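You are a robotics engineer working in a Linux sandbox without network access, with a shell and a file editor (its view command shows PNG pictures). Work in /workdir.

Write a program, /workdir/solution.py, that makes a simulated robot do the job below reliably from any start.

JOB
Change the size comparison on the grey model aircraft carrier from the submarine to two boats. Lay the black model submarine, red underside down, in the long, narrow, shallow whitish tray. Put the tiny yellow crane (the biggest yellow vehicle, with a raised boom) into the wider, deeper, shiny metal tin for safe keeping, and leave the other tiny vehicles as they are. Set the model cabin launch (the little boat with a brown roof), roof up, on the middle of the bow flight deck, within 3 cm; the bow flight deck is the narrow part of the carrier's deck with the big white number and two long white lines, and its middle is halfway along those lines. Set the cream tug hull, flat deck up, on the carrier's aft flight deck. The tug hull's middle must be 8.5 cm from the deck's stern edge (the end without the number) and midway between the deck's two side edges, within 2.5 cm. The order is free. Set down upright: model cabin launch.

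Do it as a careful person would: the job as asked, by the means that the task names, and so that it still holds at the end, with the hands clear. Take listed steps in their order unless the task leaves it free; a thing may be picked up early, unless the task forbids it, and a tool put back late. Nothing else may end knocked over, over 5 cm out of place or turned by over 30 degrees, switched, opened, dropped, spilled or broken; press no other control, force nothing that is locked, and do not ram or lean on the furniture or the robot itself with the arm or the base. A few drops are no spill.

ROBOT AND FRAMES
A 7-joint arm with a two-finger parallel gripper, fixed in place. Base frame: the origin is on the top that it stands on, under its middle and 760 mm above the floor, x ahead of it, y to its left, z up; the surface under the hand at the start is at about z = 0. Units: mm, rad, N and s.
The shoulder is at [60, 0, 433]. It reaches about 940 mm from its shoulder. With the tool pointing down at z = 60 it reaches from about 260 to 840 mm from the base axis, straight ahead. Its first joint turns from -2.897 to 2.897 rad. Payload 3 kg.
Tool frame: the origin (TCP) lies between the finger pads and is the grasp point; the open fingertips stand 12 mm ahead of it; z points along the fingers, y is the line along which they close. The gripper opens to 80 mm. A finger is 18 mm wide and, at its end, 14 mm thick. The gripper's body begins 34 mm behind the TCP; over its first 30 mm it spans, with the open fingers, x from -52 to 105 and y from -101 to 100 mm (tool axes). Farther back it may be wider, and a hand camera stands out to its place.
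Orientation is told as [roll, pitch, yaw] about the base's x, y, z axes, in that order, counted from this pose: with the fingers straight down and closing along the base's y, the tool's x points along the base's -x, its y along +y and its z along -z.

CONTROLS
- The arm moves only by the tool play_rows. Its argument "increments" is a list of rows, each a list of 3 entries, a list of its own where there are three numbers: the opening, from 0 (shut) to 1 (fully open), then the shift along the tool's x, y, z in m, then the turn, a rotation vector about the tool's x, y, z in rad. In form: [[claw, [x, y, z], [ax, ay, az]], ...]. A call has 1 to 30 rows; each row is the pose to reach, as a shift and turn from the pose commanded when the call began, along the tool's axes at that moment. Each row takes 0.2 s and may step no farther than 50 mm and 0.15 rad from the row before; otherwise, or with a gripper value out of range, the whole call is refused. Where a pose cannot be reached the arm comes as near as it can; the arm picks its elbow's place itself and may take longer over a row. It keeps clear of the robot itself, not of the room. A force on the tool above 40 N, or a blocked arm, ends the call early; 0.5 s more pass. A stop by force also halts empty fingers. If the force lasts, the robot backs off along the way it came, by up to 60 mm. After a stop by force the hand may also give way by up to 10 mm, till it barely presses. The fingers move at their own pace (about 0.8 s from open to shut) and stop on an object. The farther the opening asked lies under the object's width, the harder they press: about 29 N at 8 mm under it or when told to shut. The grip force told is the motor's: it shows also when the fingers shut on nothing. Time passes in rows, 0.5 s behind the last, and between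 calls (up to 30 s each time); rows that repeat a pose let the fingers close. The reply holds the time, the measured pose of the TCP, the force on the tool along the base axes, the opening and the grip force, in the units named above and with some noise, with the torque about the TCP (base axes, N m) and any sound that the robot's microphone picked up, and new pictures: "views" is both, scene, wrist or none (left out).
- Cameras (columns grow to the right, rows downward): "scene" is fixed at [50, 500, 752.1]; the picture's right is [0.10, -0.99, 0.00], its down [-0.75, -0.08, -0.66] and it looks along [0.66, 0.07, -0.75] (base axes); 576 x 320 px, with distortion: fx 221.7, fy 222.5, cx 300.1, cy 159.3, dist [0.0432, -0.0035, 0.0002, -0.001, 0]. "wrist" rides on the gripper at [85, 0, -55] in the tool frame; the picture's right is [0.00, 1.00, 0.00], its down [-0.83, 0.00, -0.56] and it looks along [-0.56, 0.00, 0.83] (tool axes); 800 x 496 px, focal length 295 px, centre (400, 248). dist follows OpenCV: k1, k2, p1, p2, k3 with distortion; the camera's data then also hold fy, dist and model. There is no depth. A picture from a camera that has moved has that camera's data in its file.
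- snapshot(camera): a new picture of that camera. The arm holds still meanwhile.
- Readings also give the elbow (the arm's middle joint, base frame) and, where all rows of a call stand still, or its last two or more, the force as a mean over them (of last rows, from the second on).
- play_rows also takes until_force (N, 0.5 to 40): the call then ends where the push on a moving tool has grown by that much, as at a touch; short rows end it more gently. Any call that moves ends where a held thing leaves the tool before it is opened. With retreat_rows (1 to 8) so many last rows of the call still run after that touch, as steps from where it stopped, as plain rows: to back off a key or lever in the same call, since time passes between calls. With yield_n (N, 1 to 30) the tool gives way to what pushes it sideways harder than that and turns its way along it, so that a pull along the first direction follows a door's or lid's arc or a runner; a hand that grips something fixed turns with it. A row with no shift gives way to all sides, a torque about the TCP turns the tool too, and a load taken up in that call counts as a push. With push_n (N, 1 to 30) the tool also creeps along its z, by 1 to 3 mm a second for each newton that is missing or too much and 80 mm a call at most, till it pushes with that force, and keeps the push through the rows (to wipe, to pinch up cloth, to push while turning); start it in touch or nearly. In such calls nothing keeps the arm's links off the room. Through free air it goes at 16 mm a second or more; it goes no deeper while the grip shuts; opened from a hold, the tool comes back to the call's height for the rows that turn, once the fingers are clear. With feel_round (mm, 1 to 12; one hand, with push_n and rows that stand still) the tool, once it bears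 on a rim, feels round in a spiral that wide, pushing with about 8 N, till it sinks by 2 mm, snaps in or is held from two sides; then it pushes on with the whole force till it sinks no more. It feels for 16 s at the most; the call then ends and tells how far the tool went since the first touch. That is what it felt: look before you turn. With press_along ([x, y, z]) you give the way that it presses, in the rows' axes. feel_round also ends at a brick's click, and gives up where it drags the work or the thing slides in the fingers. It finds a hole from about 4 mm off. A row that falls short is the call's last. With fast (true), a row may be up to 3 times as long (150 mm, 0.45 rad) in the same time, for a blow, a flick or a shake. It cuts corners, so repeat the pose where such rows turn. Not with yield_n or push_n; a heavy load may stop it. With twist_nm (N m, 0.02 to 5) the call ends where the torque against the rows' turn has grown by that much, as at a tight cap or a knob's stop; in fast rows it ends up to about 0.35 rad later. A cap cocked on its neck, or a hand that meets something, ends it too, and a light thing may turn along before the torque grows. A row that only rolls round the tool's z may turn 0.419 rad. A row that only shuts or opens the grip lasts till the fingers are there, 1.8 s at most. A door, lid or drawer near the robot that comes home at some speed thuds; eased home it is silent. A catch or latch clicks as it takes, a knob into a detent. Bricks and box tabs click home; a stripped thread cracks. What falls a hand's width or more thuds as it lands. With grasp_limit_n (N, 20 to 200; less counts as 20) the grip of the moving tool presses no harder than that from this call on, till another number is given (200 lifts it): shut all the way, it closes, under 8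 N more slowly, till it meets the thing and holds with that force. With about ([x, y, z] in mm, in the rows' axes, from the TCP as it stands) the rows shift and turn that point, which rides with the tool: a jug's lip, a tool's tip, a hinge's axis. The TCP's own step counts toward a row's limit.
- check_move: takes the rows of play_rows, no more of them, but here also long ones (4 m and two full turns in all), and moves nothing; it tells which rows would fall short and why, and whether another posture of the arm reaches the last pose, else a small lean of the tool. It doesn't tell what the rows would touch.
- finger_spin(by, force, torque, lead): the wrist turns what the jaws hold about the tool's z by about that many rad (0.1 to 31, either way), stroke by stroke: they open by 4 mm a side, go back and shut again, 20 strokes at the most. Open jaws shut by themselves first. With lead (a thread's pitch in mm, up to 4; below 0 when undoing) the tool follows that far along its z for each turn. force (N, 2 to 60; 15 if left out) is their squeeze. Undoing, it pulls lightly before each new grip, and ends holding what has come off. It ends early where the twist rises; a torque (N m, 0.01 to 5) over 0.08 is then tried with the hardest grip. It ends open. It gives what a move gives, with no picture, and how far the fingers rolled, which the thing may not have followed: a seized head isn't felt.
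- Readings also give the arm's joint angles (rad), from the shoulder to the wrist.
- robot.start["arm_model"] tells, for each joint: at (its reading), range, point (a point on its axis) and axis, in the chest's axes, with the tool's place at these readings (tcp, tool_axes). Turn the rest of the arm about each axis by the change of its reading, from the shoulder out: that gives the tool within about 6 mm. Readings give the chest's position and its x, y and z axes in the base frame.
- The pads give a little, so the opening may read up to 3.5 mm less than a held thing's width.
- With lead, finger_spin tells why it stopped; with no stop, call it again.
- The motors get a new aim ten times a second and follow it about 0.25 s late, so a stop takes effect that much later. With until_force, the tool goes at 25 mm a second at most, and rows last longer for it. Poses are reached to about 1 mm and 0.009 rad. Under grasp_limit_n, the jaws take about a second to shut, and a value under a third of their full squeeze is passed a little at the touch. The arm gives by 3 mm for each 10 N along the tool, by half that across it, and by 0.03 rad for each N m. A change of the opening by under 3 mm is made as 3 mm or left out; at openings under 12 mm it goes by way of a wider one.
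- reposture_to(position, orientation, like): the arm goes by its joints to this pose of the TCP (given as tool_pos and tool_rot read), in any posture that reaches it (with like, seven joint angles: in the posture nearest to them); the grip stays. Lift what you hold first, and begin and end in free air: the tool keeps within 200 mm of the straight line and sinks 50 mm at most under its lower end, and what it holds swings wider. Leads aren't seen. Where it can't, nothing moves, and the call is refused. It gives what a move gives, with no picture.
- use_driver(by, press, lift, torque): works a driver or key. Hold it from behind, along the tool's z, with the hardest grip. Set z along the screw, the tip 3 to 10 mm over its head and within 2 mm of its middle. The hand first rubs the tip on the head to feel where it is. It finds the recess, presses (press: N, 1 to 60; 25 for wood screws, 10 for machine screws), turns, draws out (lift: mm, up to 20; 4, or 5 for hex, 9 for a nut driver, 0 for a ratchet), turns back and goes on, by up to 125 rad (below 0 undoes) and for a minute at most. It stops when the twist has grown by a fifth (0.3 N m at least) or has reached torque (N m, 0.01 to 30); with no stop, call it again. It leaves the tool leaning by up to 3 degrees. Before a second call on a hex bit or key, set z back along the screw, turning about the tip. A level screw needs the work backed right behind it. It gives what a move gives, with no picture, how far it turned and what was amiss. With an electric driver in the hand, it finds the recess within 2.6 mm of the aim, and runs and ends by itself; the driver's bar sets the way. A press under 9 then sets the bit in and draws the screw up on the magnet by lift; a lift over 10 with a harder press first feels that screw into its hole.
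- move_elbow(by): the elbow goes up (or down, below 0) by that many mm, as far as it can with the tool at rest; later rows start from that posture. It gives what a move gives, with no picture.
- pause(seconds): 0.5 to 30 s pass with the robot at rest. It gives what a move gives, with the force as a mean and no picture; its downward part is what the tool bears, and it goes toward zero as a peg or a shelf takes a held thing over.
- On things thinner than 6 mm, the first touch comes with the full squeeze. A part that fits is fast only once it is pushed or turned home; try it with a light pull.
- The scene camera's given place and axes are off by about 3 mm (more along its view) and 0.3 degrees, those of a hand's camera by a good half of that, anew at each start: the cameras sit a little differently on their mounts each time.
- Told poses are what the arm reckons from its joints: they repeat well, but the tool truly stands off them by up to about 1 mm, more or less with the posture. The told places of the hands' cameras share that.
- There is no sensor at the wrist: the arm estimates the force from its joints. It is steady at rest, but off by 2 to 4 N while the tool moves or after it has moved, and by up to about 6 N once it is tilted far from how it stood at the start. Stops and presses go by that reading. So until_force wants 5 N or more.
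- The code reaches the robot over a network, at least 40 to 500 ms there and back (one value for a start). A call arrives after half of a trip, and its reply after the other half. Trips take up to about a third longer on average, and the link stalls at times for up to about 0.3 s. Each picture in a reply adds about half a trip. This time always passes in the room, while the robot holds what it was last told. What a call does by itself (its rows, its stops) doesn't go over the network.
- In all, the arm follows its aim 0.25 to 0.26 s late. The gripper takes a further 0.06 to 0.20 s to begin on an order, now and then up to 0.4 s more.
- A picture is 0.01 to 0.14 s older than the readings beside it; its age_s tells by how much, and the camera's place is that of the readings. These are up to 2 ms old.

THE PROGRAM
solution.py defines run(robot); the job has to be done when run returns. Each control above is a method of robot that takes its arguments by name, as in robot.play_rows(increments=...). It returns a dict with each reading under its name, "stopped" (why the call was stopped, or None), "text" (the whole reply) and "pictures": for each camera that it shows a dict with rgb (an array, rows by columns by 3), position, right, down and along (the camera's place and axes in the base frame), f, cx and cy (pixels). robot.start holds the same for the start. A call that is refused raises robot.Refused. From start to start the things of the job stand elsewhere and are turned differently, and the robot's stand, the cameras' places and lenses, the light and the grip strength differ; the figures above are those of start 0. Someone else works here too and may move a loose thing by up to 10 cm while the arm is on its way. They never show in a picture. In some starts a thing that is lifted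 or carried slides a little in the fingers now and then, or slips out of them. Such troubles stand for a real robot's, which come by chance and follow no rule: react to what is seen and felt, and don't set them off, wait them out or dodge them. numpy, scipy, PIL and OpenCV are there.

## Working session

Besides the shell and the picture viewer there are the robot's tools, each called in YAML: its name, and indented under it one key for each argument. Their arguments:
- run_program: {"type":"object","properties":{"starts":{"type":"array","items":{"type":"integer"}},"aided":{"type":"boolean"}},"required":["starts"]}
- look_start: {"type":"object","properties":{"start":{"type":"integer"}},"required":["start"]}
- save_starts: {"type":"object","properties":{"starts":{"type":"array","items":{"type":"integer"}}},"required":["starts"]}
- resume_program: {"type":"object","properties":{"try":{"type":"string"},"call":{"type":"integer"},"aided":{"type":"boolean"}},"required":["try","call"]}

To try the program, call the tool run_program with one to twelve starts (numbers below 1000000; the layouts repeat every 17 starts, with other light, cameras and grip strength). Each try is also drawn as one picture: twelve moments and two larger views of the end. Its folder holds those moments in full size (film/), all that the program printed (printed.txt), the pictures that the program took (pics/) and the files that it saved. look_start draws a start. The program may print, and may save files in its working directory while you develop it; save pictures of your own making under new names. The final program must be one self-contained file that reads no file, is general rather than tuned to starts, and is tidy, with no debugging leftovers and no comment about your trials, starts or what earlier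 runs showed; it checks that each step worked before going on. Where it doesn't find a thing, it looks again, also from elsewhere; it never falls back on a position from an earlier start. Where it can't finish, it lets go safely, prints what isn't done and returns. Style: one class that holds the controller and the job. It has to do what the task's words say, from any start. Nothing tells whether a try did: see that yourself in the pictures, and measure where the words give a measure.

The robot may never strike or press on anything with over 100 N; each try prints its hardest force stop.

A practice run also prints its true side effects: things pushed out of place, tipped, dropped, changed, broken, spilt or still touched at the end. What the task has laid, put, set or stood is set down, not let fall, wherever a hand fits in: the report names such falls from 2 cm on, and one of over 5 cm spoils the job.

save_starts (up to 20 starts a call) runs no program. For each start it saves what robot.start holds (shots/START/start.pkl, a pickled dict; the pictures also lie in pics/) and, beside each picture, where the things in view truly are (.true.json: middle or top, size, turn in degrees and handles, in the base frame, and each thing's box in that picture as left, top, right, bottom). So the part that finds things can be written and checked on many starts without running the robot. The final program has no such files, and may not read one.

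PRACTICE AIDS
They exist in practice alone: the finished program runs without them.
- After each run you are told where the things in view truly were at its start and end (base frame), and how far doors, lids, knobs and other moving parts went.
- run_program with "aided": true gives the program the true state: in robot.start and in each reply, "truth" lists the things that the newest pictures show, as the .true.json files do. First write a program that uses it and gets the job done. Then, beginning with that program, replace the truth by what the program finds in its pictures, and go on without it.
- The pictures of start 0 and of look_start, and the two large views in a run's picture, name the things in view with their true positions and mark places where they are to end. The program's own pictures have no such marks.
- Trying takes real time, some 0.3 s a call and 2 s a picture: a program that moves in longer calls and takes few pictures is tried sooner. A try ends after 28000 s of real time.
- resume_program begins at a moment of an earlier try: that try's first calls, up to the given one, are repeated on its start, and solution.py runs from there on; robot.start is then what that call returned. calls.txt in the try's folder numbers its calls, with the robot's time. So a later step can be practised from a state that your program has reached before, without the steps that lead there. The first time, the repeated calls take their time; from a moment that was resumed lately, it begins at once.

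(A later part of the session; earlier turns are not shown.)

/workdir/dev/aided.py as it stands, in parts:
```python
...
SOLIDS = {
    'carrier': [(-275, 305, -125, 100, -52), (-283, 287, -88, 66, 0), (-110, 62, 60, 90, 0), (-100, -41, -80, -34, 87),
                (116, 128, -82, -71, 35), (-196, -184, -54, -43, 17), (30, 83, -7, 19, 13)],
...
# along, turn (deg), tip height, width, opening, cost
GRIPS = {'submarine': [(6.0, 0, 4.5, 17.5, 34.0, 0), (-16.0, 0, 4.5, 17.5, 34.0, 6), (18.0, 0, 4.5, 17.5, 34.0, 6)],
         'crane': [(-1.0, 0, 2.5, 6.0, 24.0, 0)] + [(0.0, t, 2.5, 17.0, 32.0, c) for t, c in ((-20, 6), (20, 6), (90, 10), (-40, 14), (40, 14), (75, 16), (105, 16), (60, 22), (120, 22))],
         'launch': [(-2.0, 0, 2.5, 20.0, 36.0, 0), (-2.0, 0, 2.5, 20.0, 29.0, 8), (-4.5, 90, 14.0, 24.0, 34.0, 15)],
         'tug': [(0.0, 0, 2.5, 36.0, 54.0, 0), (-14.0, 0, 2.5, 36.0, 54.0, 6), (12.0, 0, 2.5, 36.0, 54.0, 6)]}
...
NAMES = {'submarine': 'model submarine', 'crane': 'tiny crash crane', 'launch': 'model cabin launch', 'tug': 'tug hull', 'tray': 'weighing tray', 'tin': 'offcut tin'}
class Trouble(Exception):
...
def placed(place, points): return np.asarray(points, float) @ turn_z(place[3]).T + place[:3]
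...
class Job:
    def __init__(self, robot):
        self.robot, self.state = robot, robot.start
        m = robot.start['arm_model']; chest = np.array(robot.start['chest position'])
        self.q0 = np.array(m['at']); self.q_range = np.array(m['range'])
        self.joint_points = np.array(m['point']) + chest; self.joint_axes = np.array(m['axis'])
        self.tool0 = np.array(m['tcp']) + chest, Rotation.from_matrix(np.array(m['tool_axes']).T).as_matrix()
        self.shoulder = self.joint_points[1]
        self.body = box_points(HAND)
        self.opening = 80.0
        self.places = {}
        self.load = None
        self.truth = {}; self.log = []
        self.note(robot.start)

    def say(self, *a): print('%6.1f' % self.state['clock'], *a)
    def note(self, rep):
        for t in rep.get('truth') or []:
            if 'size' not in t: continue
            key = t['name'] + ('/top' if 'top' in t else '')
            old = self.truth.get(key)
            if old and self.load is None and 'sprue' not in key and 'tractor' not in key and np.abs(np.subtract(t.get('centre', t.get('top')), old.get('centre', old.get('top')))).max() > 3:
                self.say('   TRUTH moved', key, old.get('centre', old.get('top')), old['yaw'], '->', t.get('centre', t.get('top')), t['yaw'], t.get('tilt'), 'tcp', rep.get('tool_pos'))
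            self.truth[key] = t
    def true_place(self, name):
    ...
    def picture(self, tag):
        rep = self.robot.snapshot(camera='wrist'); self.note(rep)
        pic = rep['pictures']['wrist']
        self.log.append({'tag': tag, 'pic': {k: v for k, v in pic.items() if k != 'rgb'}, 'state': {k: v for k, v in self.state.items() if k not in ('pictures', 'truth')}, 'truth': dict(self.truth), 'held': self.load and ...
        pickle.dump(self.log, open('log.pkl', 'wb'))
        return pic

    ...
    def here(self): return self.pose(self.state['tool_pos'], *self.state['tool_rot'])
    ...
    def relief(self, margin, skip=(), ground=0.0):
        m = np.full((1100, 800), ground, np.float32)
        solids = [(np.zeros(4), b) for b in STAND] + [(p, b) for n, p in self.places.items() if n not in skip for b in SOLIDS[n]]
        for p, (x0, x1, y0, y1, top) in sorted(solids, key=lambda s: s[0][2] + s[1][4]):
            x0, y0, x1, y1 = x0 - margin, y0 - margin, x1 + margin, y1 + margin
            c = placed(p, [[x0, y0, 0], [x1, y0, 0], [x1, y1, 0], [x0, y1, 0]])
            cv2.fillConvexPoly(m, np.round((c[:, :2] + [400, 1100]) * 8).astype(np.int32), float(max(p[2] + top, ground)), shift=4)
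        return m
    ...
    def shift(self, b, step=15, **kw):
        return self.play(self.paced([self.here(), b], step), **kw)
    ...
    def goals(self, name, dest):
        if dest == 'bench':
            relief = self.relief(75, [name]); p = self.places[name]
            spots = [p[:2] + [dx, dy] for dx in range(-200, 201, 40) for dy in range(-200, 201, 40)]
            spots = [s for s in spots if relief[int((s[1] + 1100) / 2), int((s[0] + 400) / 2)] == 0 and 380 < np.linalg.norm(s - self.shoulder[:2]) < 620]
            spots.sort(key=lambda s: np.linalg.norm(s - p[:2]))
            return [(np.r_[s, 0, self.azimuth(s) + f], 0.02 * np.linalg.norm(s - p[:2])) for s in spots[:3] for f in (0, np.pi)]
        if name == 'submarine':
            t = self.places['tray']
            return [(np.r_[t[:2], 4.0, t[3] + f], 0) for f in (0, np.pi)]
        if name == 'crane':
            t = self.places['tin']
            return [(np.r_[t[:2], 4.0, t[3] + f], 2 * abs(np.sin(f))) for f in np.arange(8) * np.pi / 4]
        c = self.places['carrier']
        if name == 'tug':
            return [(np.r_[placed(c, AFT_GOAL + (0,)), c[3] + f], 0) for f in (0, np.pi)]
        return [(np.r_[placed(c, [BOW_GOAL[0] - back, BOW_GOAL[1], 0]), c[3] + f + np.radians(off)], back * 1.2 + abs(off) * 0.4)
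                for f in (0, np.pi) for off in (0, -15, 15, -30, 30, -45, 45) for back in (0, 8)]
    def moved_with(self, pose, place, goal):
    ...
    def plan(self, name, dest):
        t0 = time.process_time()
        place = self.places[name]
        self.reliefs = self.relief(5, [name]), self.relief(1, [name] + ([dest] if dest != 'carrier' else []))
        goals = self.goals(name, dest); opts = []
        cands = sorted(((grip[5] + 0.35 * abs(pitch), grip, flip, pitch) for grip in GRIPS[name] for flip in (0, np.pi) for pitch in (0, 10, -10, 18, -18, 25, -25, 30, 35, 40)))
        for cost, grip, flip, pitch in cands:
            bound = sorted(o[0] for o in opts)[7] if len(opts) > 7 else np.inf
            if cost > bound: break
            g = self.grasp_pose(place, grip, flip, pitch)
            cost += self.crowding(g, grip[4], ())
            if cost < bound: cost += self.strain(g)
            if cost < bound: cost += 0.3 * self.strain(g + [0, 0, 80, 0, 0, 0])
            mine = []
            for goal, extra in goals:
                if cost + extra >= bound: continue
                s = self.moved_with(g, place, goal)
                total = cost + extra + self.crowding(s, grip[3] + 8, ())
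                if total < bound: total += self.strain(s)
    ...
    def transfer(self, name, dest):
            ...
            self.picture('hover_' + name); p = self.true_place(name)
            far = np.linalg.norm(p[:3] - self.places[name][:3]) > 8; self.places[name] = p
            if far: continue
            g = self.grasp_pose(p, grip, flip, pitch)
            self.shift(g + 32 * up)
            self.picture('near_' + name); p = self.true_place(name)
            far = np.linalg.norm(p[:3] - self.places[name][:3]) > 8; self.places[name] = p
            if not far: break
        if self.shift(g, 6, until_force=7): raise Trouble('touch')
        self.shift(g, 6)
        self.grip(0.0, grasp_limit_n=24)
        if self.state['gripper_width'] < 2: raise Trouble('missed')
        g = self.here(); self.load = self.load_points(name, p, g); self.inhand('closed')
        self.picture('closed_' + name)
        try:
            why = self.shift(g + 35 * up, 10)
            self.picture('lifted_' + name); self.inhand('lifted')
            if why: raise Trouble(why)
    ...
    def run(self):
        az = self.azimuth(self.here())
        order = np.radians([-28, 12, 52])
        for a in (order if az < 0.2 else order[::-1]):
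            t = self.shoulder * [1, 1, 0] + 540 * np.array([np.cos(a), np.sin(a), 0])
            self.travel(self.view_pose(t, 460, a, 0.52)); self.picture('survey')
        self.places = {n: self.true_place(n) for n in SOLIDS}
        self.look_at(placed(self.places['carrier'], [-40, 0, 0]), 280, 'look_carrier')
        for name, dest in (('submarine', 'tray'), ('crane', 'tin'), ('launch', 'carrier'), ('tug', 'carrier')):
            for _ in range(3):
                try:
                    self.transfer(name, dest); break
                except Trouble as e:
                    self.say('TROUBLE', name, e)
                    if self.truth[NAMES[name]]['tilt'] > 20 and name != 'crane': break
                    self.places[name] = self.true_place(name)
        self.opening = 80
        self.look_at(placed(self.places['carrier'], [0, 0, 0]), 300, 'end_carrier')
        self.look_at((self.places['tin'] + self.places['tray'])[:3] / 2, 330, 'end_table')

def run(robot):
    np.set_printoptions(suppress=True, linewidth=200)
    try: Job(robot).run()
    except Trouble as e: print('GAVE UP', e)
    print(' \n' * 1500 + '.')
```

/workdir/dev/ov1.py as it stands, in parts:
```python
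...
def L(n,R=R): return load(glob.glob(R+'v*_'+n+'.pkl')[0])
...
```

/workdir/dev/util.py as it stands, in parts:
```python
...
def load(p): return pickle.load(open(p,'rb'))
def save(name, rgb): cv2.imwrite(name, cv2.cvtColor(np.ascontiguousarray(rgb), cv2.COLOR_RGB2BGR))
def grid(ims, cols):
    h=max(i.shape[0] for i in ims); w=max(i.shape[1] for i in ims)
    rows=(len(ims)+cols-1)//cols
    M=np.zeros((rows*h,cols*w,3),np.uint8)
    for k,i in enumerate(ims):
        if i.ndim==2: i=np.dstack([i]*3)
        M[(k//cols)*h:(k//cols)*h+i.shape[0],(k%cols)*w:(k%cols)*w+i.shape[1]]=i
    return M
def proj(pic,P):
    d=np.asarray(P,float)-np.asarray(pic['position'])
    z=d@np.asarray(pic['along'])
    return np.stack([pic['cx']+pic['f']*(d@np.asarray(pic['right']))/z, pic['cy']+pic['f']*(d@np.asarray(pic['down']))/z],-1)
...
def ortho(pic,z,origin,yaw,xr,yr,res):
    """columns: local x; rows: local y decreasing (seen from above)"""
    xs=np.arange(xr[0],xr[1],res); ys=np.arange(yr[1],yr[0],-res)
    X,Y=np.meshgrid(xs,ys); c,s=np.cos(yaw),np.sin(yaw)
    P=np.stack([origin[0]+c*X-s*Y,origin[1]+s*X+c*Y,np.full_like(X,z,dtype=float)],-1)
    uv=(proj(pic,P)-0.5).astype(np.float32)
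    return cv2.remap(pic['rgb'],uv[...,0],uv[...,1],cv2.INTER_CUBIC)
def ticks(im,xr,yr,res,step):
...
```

View /tmp/a.png

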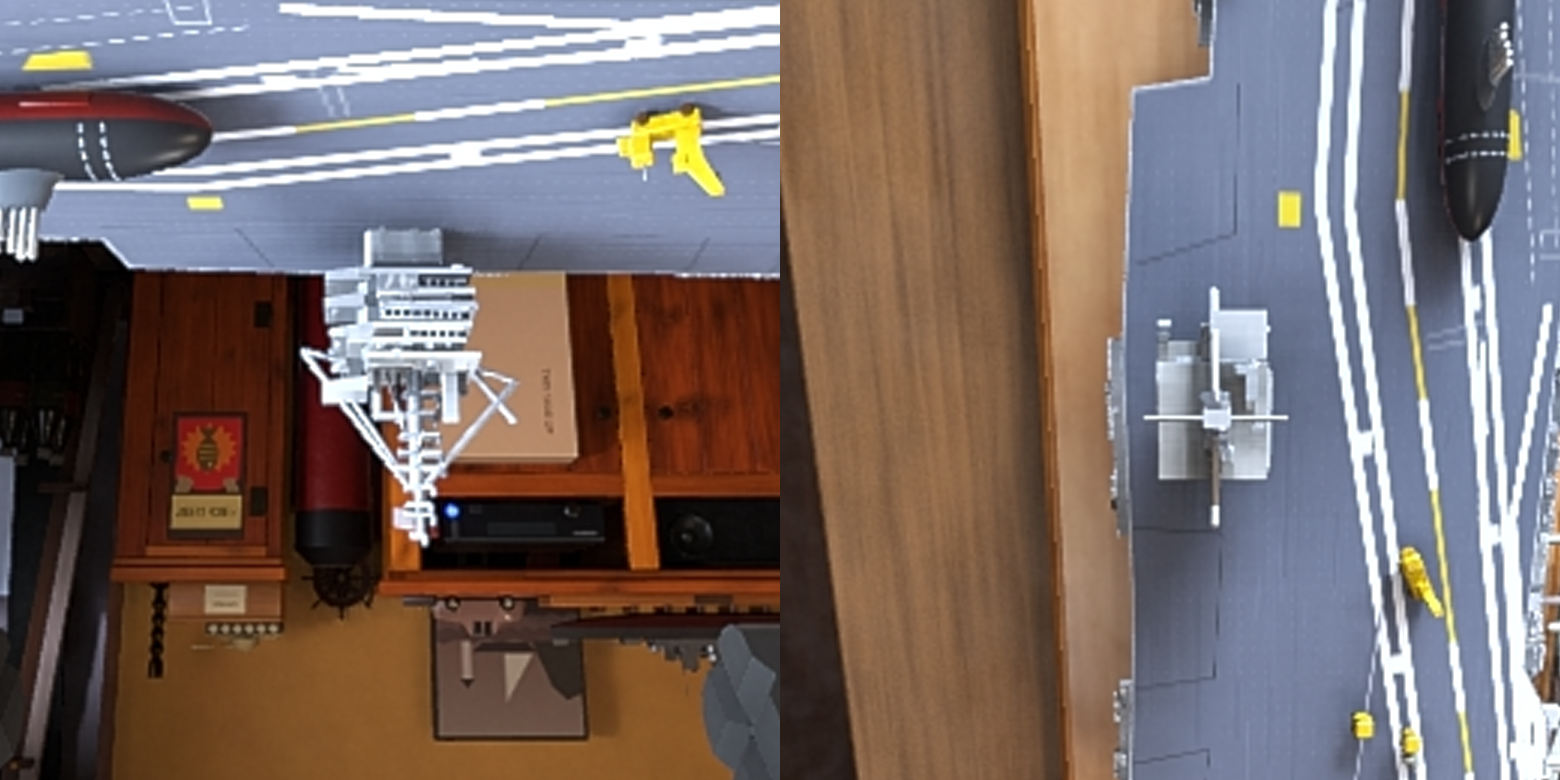

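```bash
cd /workdir/dev; python3 -c "
from ov1 import *
pic=L('island')['pic']
res=0.2
xs=np.arange(-120,-20,res); zs=np.arange(100,-10,-res); X,Z=np.meshgrid(xs,zs)
P=np.stack([636+56+0*X,404+X,82+Z],-1); uv=(proj(pic,P)-0.5).astype(np.float32)
a=ticks(cv2.remap(pic['rgb'],uv[...,0],uv[...,1],cv2.INTER_CUBIC),(-120,-20),(-10,100),res,10)
pic=L('islandtop')['pic']
b=[ticks(ortho(pic,82+z,(636,404),np.pi/2,(-120,-20),(-100,10),res),(-120,-20),(-100,10),res,10) for z in (35,70)]
save('/tmp/a.png',grid([a]+b,3))"
```

```text
(no output)
```

View /tmp/a.png

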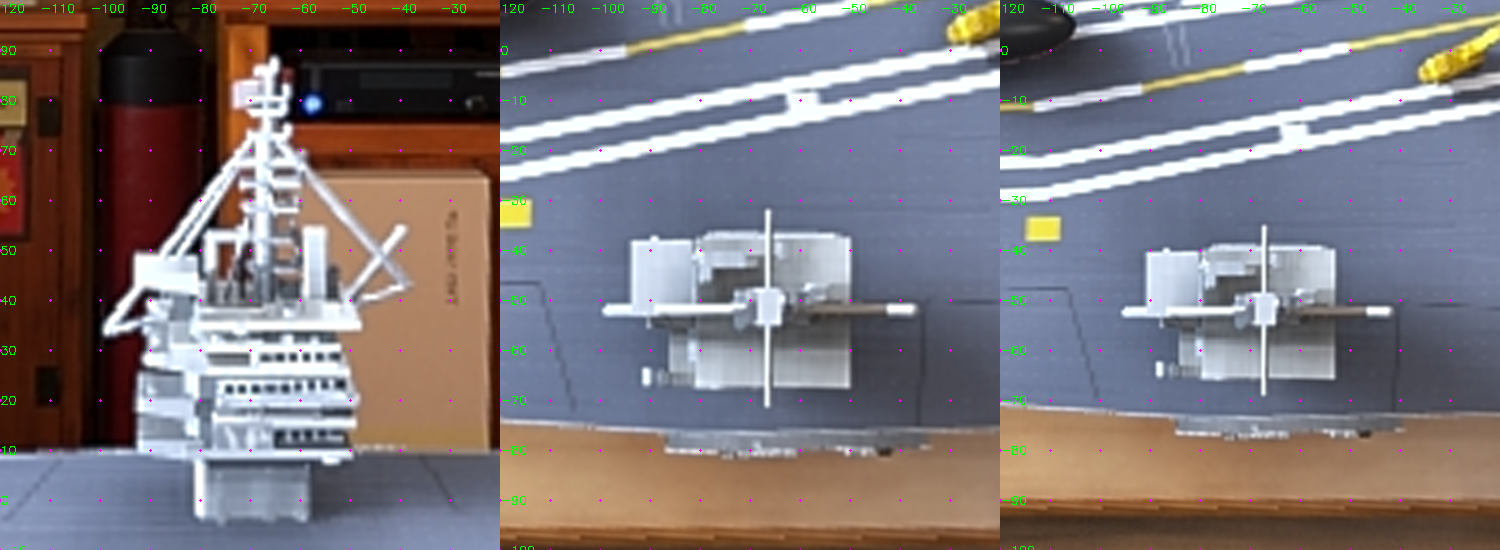

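```bash
cd /workdir/dev; python3 - <<'EOF'
s=open('aided.py').read()
s=s.replace("(-100, -41, -80, -34, 87),","(-94, -49, -68, -37, 38), (-94, -54, -60, -38, 52), (-100, -37, -55, -49, 56), (-84, -50, -55, -49, 72), (-74, -61, -57, -47, 88), (-70, -64, -70, -34, 80),")
s=s.replace("(-4.5, 90, 14.0, 24.0, 34.0, 15)","(-4.5, 90, 15.5, 24.0, 34.0, 50)")
s=s.replace("back * 1.2 + abs(off) * 0.4)","back * 1.2 + abs(off) * 0.15)").replace("for off in (0, -15, 15, -30, 30, -45, 45)","for off in (0, -20, 20, -40, 40, -60, 60)")
s=s.replace("(0, 10, -10, 18, -18, 25, -25, 30, 35, 40)","(0, 10, -10, 18, -18, 25, -25, 30, 35, 40, 45, 50)")
s=s.replace("(18.0, 0, 4.5, 17.5, 34.0, 6)]","(18.0, 0, 4.5, 17.5, 34.0, 6), (-26.0, 0, 4.5, 17.5, 34.0, 16), (-36.0, 0, 4.5, 17.5, 34.0, 30)]")
s=s.replace("    def say(self, *a): print('%6.1f' % self.state['clock'], *a)","    def say(self, *a): print('%6.1f' % self.state['clock'], *a, file=open('say.txt', 'a'))")
s=s.replace("    print(' \\n' * 1500 + '.')\n","").replace("    print(' \\n' * 1500 + '.')","")
s=s.replace("self.reliefs = self.relief(5, [name]),","self.reliefs = np.maximum(self.relief(4, [name]), self.relief(0)),")
s=s.replace("if cost > bound: break\n","if cost > bound: break\n            if (name, grip, flip) in self.failed: continue\n")
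s=s.replace("self.places = {}\n","self.places = {}; self.failed = set()\n")
s=s.replace("if self.shift(g, 6, until_force=7): raise Trouble('touch')","if self.shift(g, 6, until_force=7):\n            self.failed.add((name, grip, flip)); self.picture('touch_' + name); self.shift(self.here() + 60 * up); raise Trouble('touch')")
s=s.replace("+ 540 * np.array","+ 580 * np.array")
s=s.replace("(self.truth[NAMES[name]]['tilt'] > 20","(XX").replace("if self.truth[NAMES[name]]['tilt'] > 20 and name != 'crane': break","if self.truth[NAMES[name]]['tilt'] > 50 and name != 'crane': break")
s=s.replace("""        self.log.append(""","""        self.say('pic', tag)
        self.log.append(""") if False else s
open('aided.py','w').write(s)
EOF
cat > mc.py <<'EOF'
import sys, json, pickle, numpy as np
import aided as A
from plantest_mock import *
np.set_printoptions(suppress=True, linewidth=200)
for n in (0,8):
    j=make(n); c=j.places['carrier']; base=dict(j.places)
    for name,dest,spots in (('submarine','tray',[(-103,-24,-6),(-139,-21,-1),(-95,-10,5),(-90,20,0),(-100,40,0),(-160,-35,0)]),('crane','tin',[(-84,-5,25),(-84,-25,25),(-105,-25,25),(-66,-28,25),(-30,-55,25),(-20,-65,25),(-36,-40,25),(55,0,25),(60,25,25),(20,-60,25)])):
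        for x,y,a in spots:
            j.places=dict(base)
            if name=='crane': j.places['submarine']=np.r_[j.places['tray'][:2],4,j.places['tray'][3]]
            j.places[name]=np.r_[A.placed(c,[x,y,0]),c[3]+np.radians(a)]
            out=[]; j.say=lambda *a: out.append(a)
            for d in (dest,'bench'):
                try:
                    g,goal,how=j.plan(name,d); o=out[-2]; print(n,name,x,y,d,o[1],o[2],how[0][:2],round(how[1]),how[2]); break
                except A.Trouble: print(n,name,x,y,d,'NO PLAN')
EOF
cat > plantest_mock.py <<'EOF'
import json, pickle, aided as A
class Mock:
    def __init__(s, n): s.start = pickle.load(open(f'/workdir/shots/{n}/start.pkl','rb'))
    def check_move(s, increments): return {'text':'ok'}
def make(n):
    r=Mock(n); j=A.Job(r); j.say=lambda *a: None
    for c in ('scene','wrist'): j.note({'truth':json.load(open(f'/workdir/shots/{n}/pics/000_{c}.true.json'))['things']})
    j.places={k:j.true_place(k) for k in A.SOLIDS if k in ('carrier',) or A.NAMES[k] in j.truth or k=='tray'}
    return j
EOF
python3 mc.py; python3 plantest.py; cp aided.py ../solution.py
```

```text
0 submarine -103 -24 tray 25.1 0 (-16.0, 0) 3 30
0 submarine -139 -21 tray 9.9 0 (-16.0, 0) 0 0
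0 submarine -95 -10 tray 27.4 0 (-26.0, 0) 3 18
0 submarine -90 20 tray 27.4 0 (-26.0, 0) 3 18
0 submarine -100 40 tray 18.0 0 (-16.0, 0) 3 25
0 submarine -160 -35 tray 18.6 0 (6.0, 0) 3 25
0 crane -84 -5 tin 28.0 0 (0.0, 40) 0 25
0 crane -84 -25 tin NO PLAN
0 crane -84 -25 bench NO PLAN
0 crane -105 -25 tin NO PLAN
0 crane -105 -25 bench 65.9 10 (0.0, 90) 0 40
0 crane -66 -28 tin NO PLAN
0 crane -66 -28 bench NO PLAN
0 crane -30 -55 tin NO PLAN
0 crane -30 -55 bench NO PLAN
0 crane -20 -65 tin NO PLAN
0 crane -20 -65 bench NO PLAN
0 crane -36 -40 tin NO PLAN
0 crane -36 -40 bench NO PLAN
0 crane 55 0 tin NO PLAN
0 crane 55 0 bench NO PLAN
0 crane 60 25 tin NO PLAN
0 crane 60 25 bench NO PLAN
0 crane 20 -60 tin 0.0 0 (-1.0, 0) 0 0
8 submarine -103 -24 tray 30.9 0 (-16.0, 0) 3 30
8 submarine -139 -21 tray 6.3 0 (-16.0, 0) 0 0
8 submarine -95 -10 tray 25.7 0 (-26.0, 0) 3 18
8 submarine -90 20 tray 20.5 0 (-16.0, 0) 3 30
8 submarine -100 40 tray 16.3 0 (-26.0, 0) 0 0
8 submarine -160 -35 tray 16.5 0 (6.0, 0) 3 25
8 crane -84 -5 tin 27.4 0 (0.0, 40) 0 25
8 crane -84 -25 tin NO PLAN
8 crane -84 -25 bench NO PLAN
8 crane -105 -25 tin 29.0 10 (0.0, 75) 0 25
8 crane -66 -28 tin NO PLAN
8 crane -66 -28 bench NO PLAN
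8 crane -30 -55 tin NO PLAN
8 crane -30 -55 bench NO PLAN
8 crane -20 -65 tin NO PLAN
8 crane -20 -65 bench NO PLAN
8 crane -36 -40 tin NO PLAN
8 crane -36 -40 bench NO PLAN
8 crane 55 0 tin NO PLAN
8 crane 55 0 bench NO PLAN
8 crane 60 25 tin NO PLAN
8 crane 60 25 bench NO PLAN
8 crane 20 -60 tin 13.2 0 (-1.0, 0) 0 0
0 launch carrier 19.8 0 (-2.0, 0) 3 18 goal [175. -16.] -40 cpu 2.2
1 launch carrier 58.3 24 (-4.5, 90) 3 -10 goal [175. -16.] 0 cpu 0.5
2 launch carrier 37.5 0 (-2.0, 0) 3 35 goal [175. -16.] -40 cpu 3.1
2 tug carrier 23.9 0 (-14.0, 0) 0 -18 goal [-190.   -1.] 0 cpu 0.3
3 launch carrier 48.2 0 (-2.0, 0) 3 30 goal [175. -16.] -40 cpu 3.3
4 launch carrier 18.5 0 (-2.0, 0) 3 18 goal [175. -16.] -40 cpu 2.2
5 submarine tray 13.2 0 (6.0, 0) 0 0 goal [-238.  364.] 9 cpu 0.6
5 launch carrier 59.4 0 (-4.5, 90) 0 18 goal [175. -16.] 0 cpu 1.8
6 launch carrier 37.5 2 (-2.0, 0) 3 35 goal [175. -16.] -40 cpu 2.7
7 launch carrier 35.2 12 (-2.0, 0) 0 25 goal [175. -16.] 140 cpu 0.5
8 launch carrier 25.3 0 (-2.0, 0) 3 25 goal [175. -16.] -40 cpu 3.0
8 tug carrier 9.8 0 (-14.0, 0) 0 -10 goal [-190.   -1.] 0 cpu 0.3
9 launch carrier 81.9 6 (-4.5, 90) 3 35 goal [175. -16.] -140 cpu 1.7
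10 launch carrier 37.7 0 (-2.0, 0) 3 35 goal [175. -16.] -40 cpu 2.9
11 launch carrier 18.3 0 (-2.0, 0) 3 18 goal [175. -16.] -40 cpu 1.6
11 tug carrier 15.9 0 (-14.0, 0) 0 -10 goal [-190.   -1.] 0 cpu 0.2
12 launch carrier 18.5 0 (-2.0, 0) 3 18 goal [175. -16.] -40 cpu 2.3
13 launch carrier 9.2 0 (-2.0, 0) 3 0 goal [175. -16.] -180 cpu 0.6
14 launch carrier 22.0 0 (-2.0, 0) 3 18 goal [175. -16.] -40 cpu 1.0
15 launch carrier 45.2 0 (-2.0, 0) 3 10 goal [167. -16.] -40 cpu 2.0
16 launch carrier 78.3 0 (-4.5, 90) 0 35 goal [175. -16.] 40 cpu 4.1
16 tug carrier 29.3 0 (-14.0, 0) 0 -18 goal [-190.   -1.] 0 cpu 0.3
```

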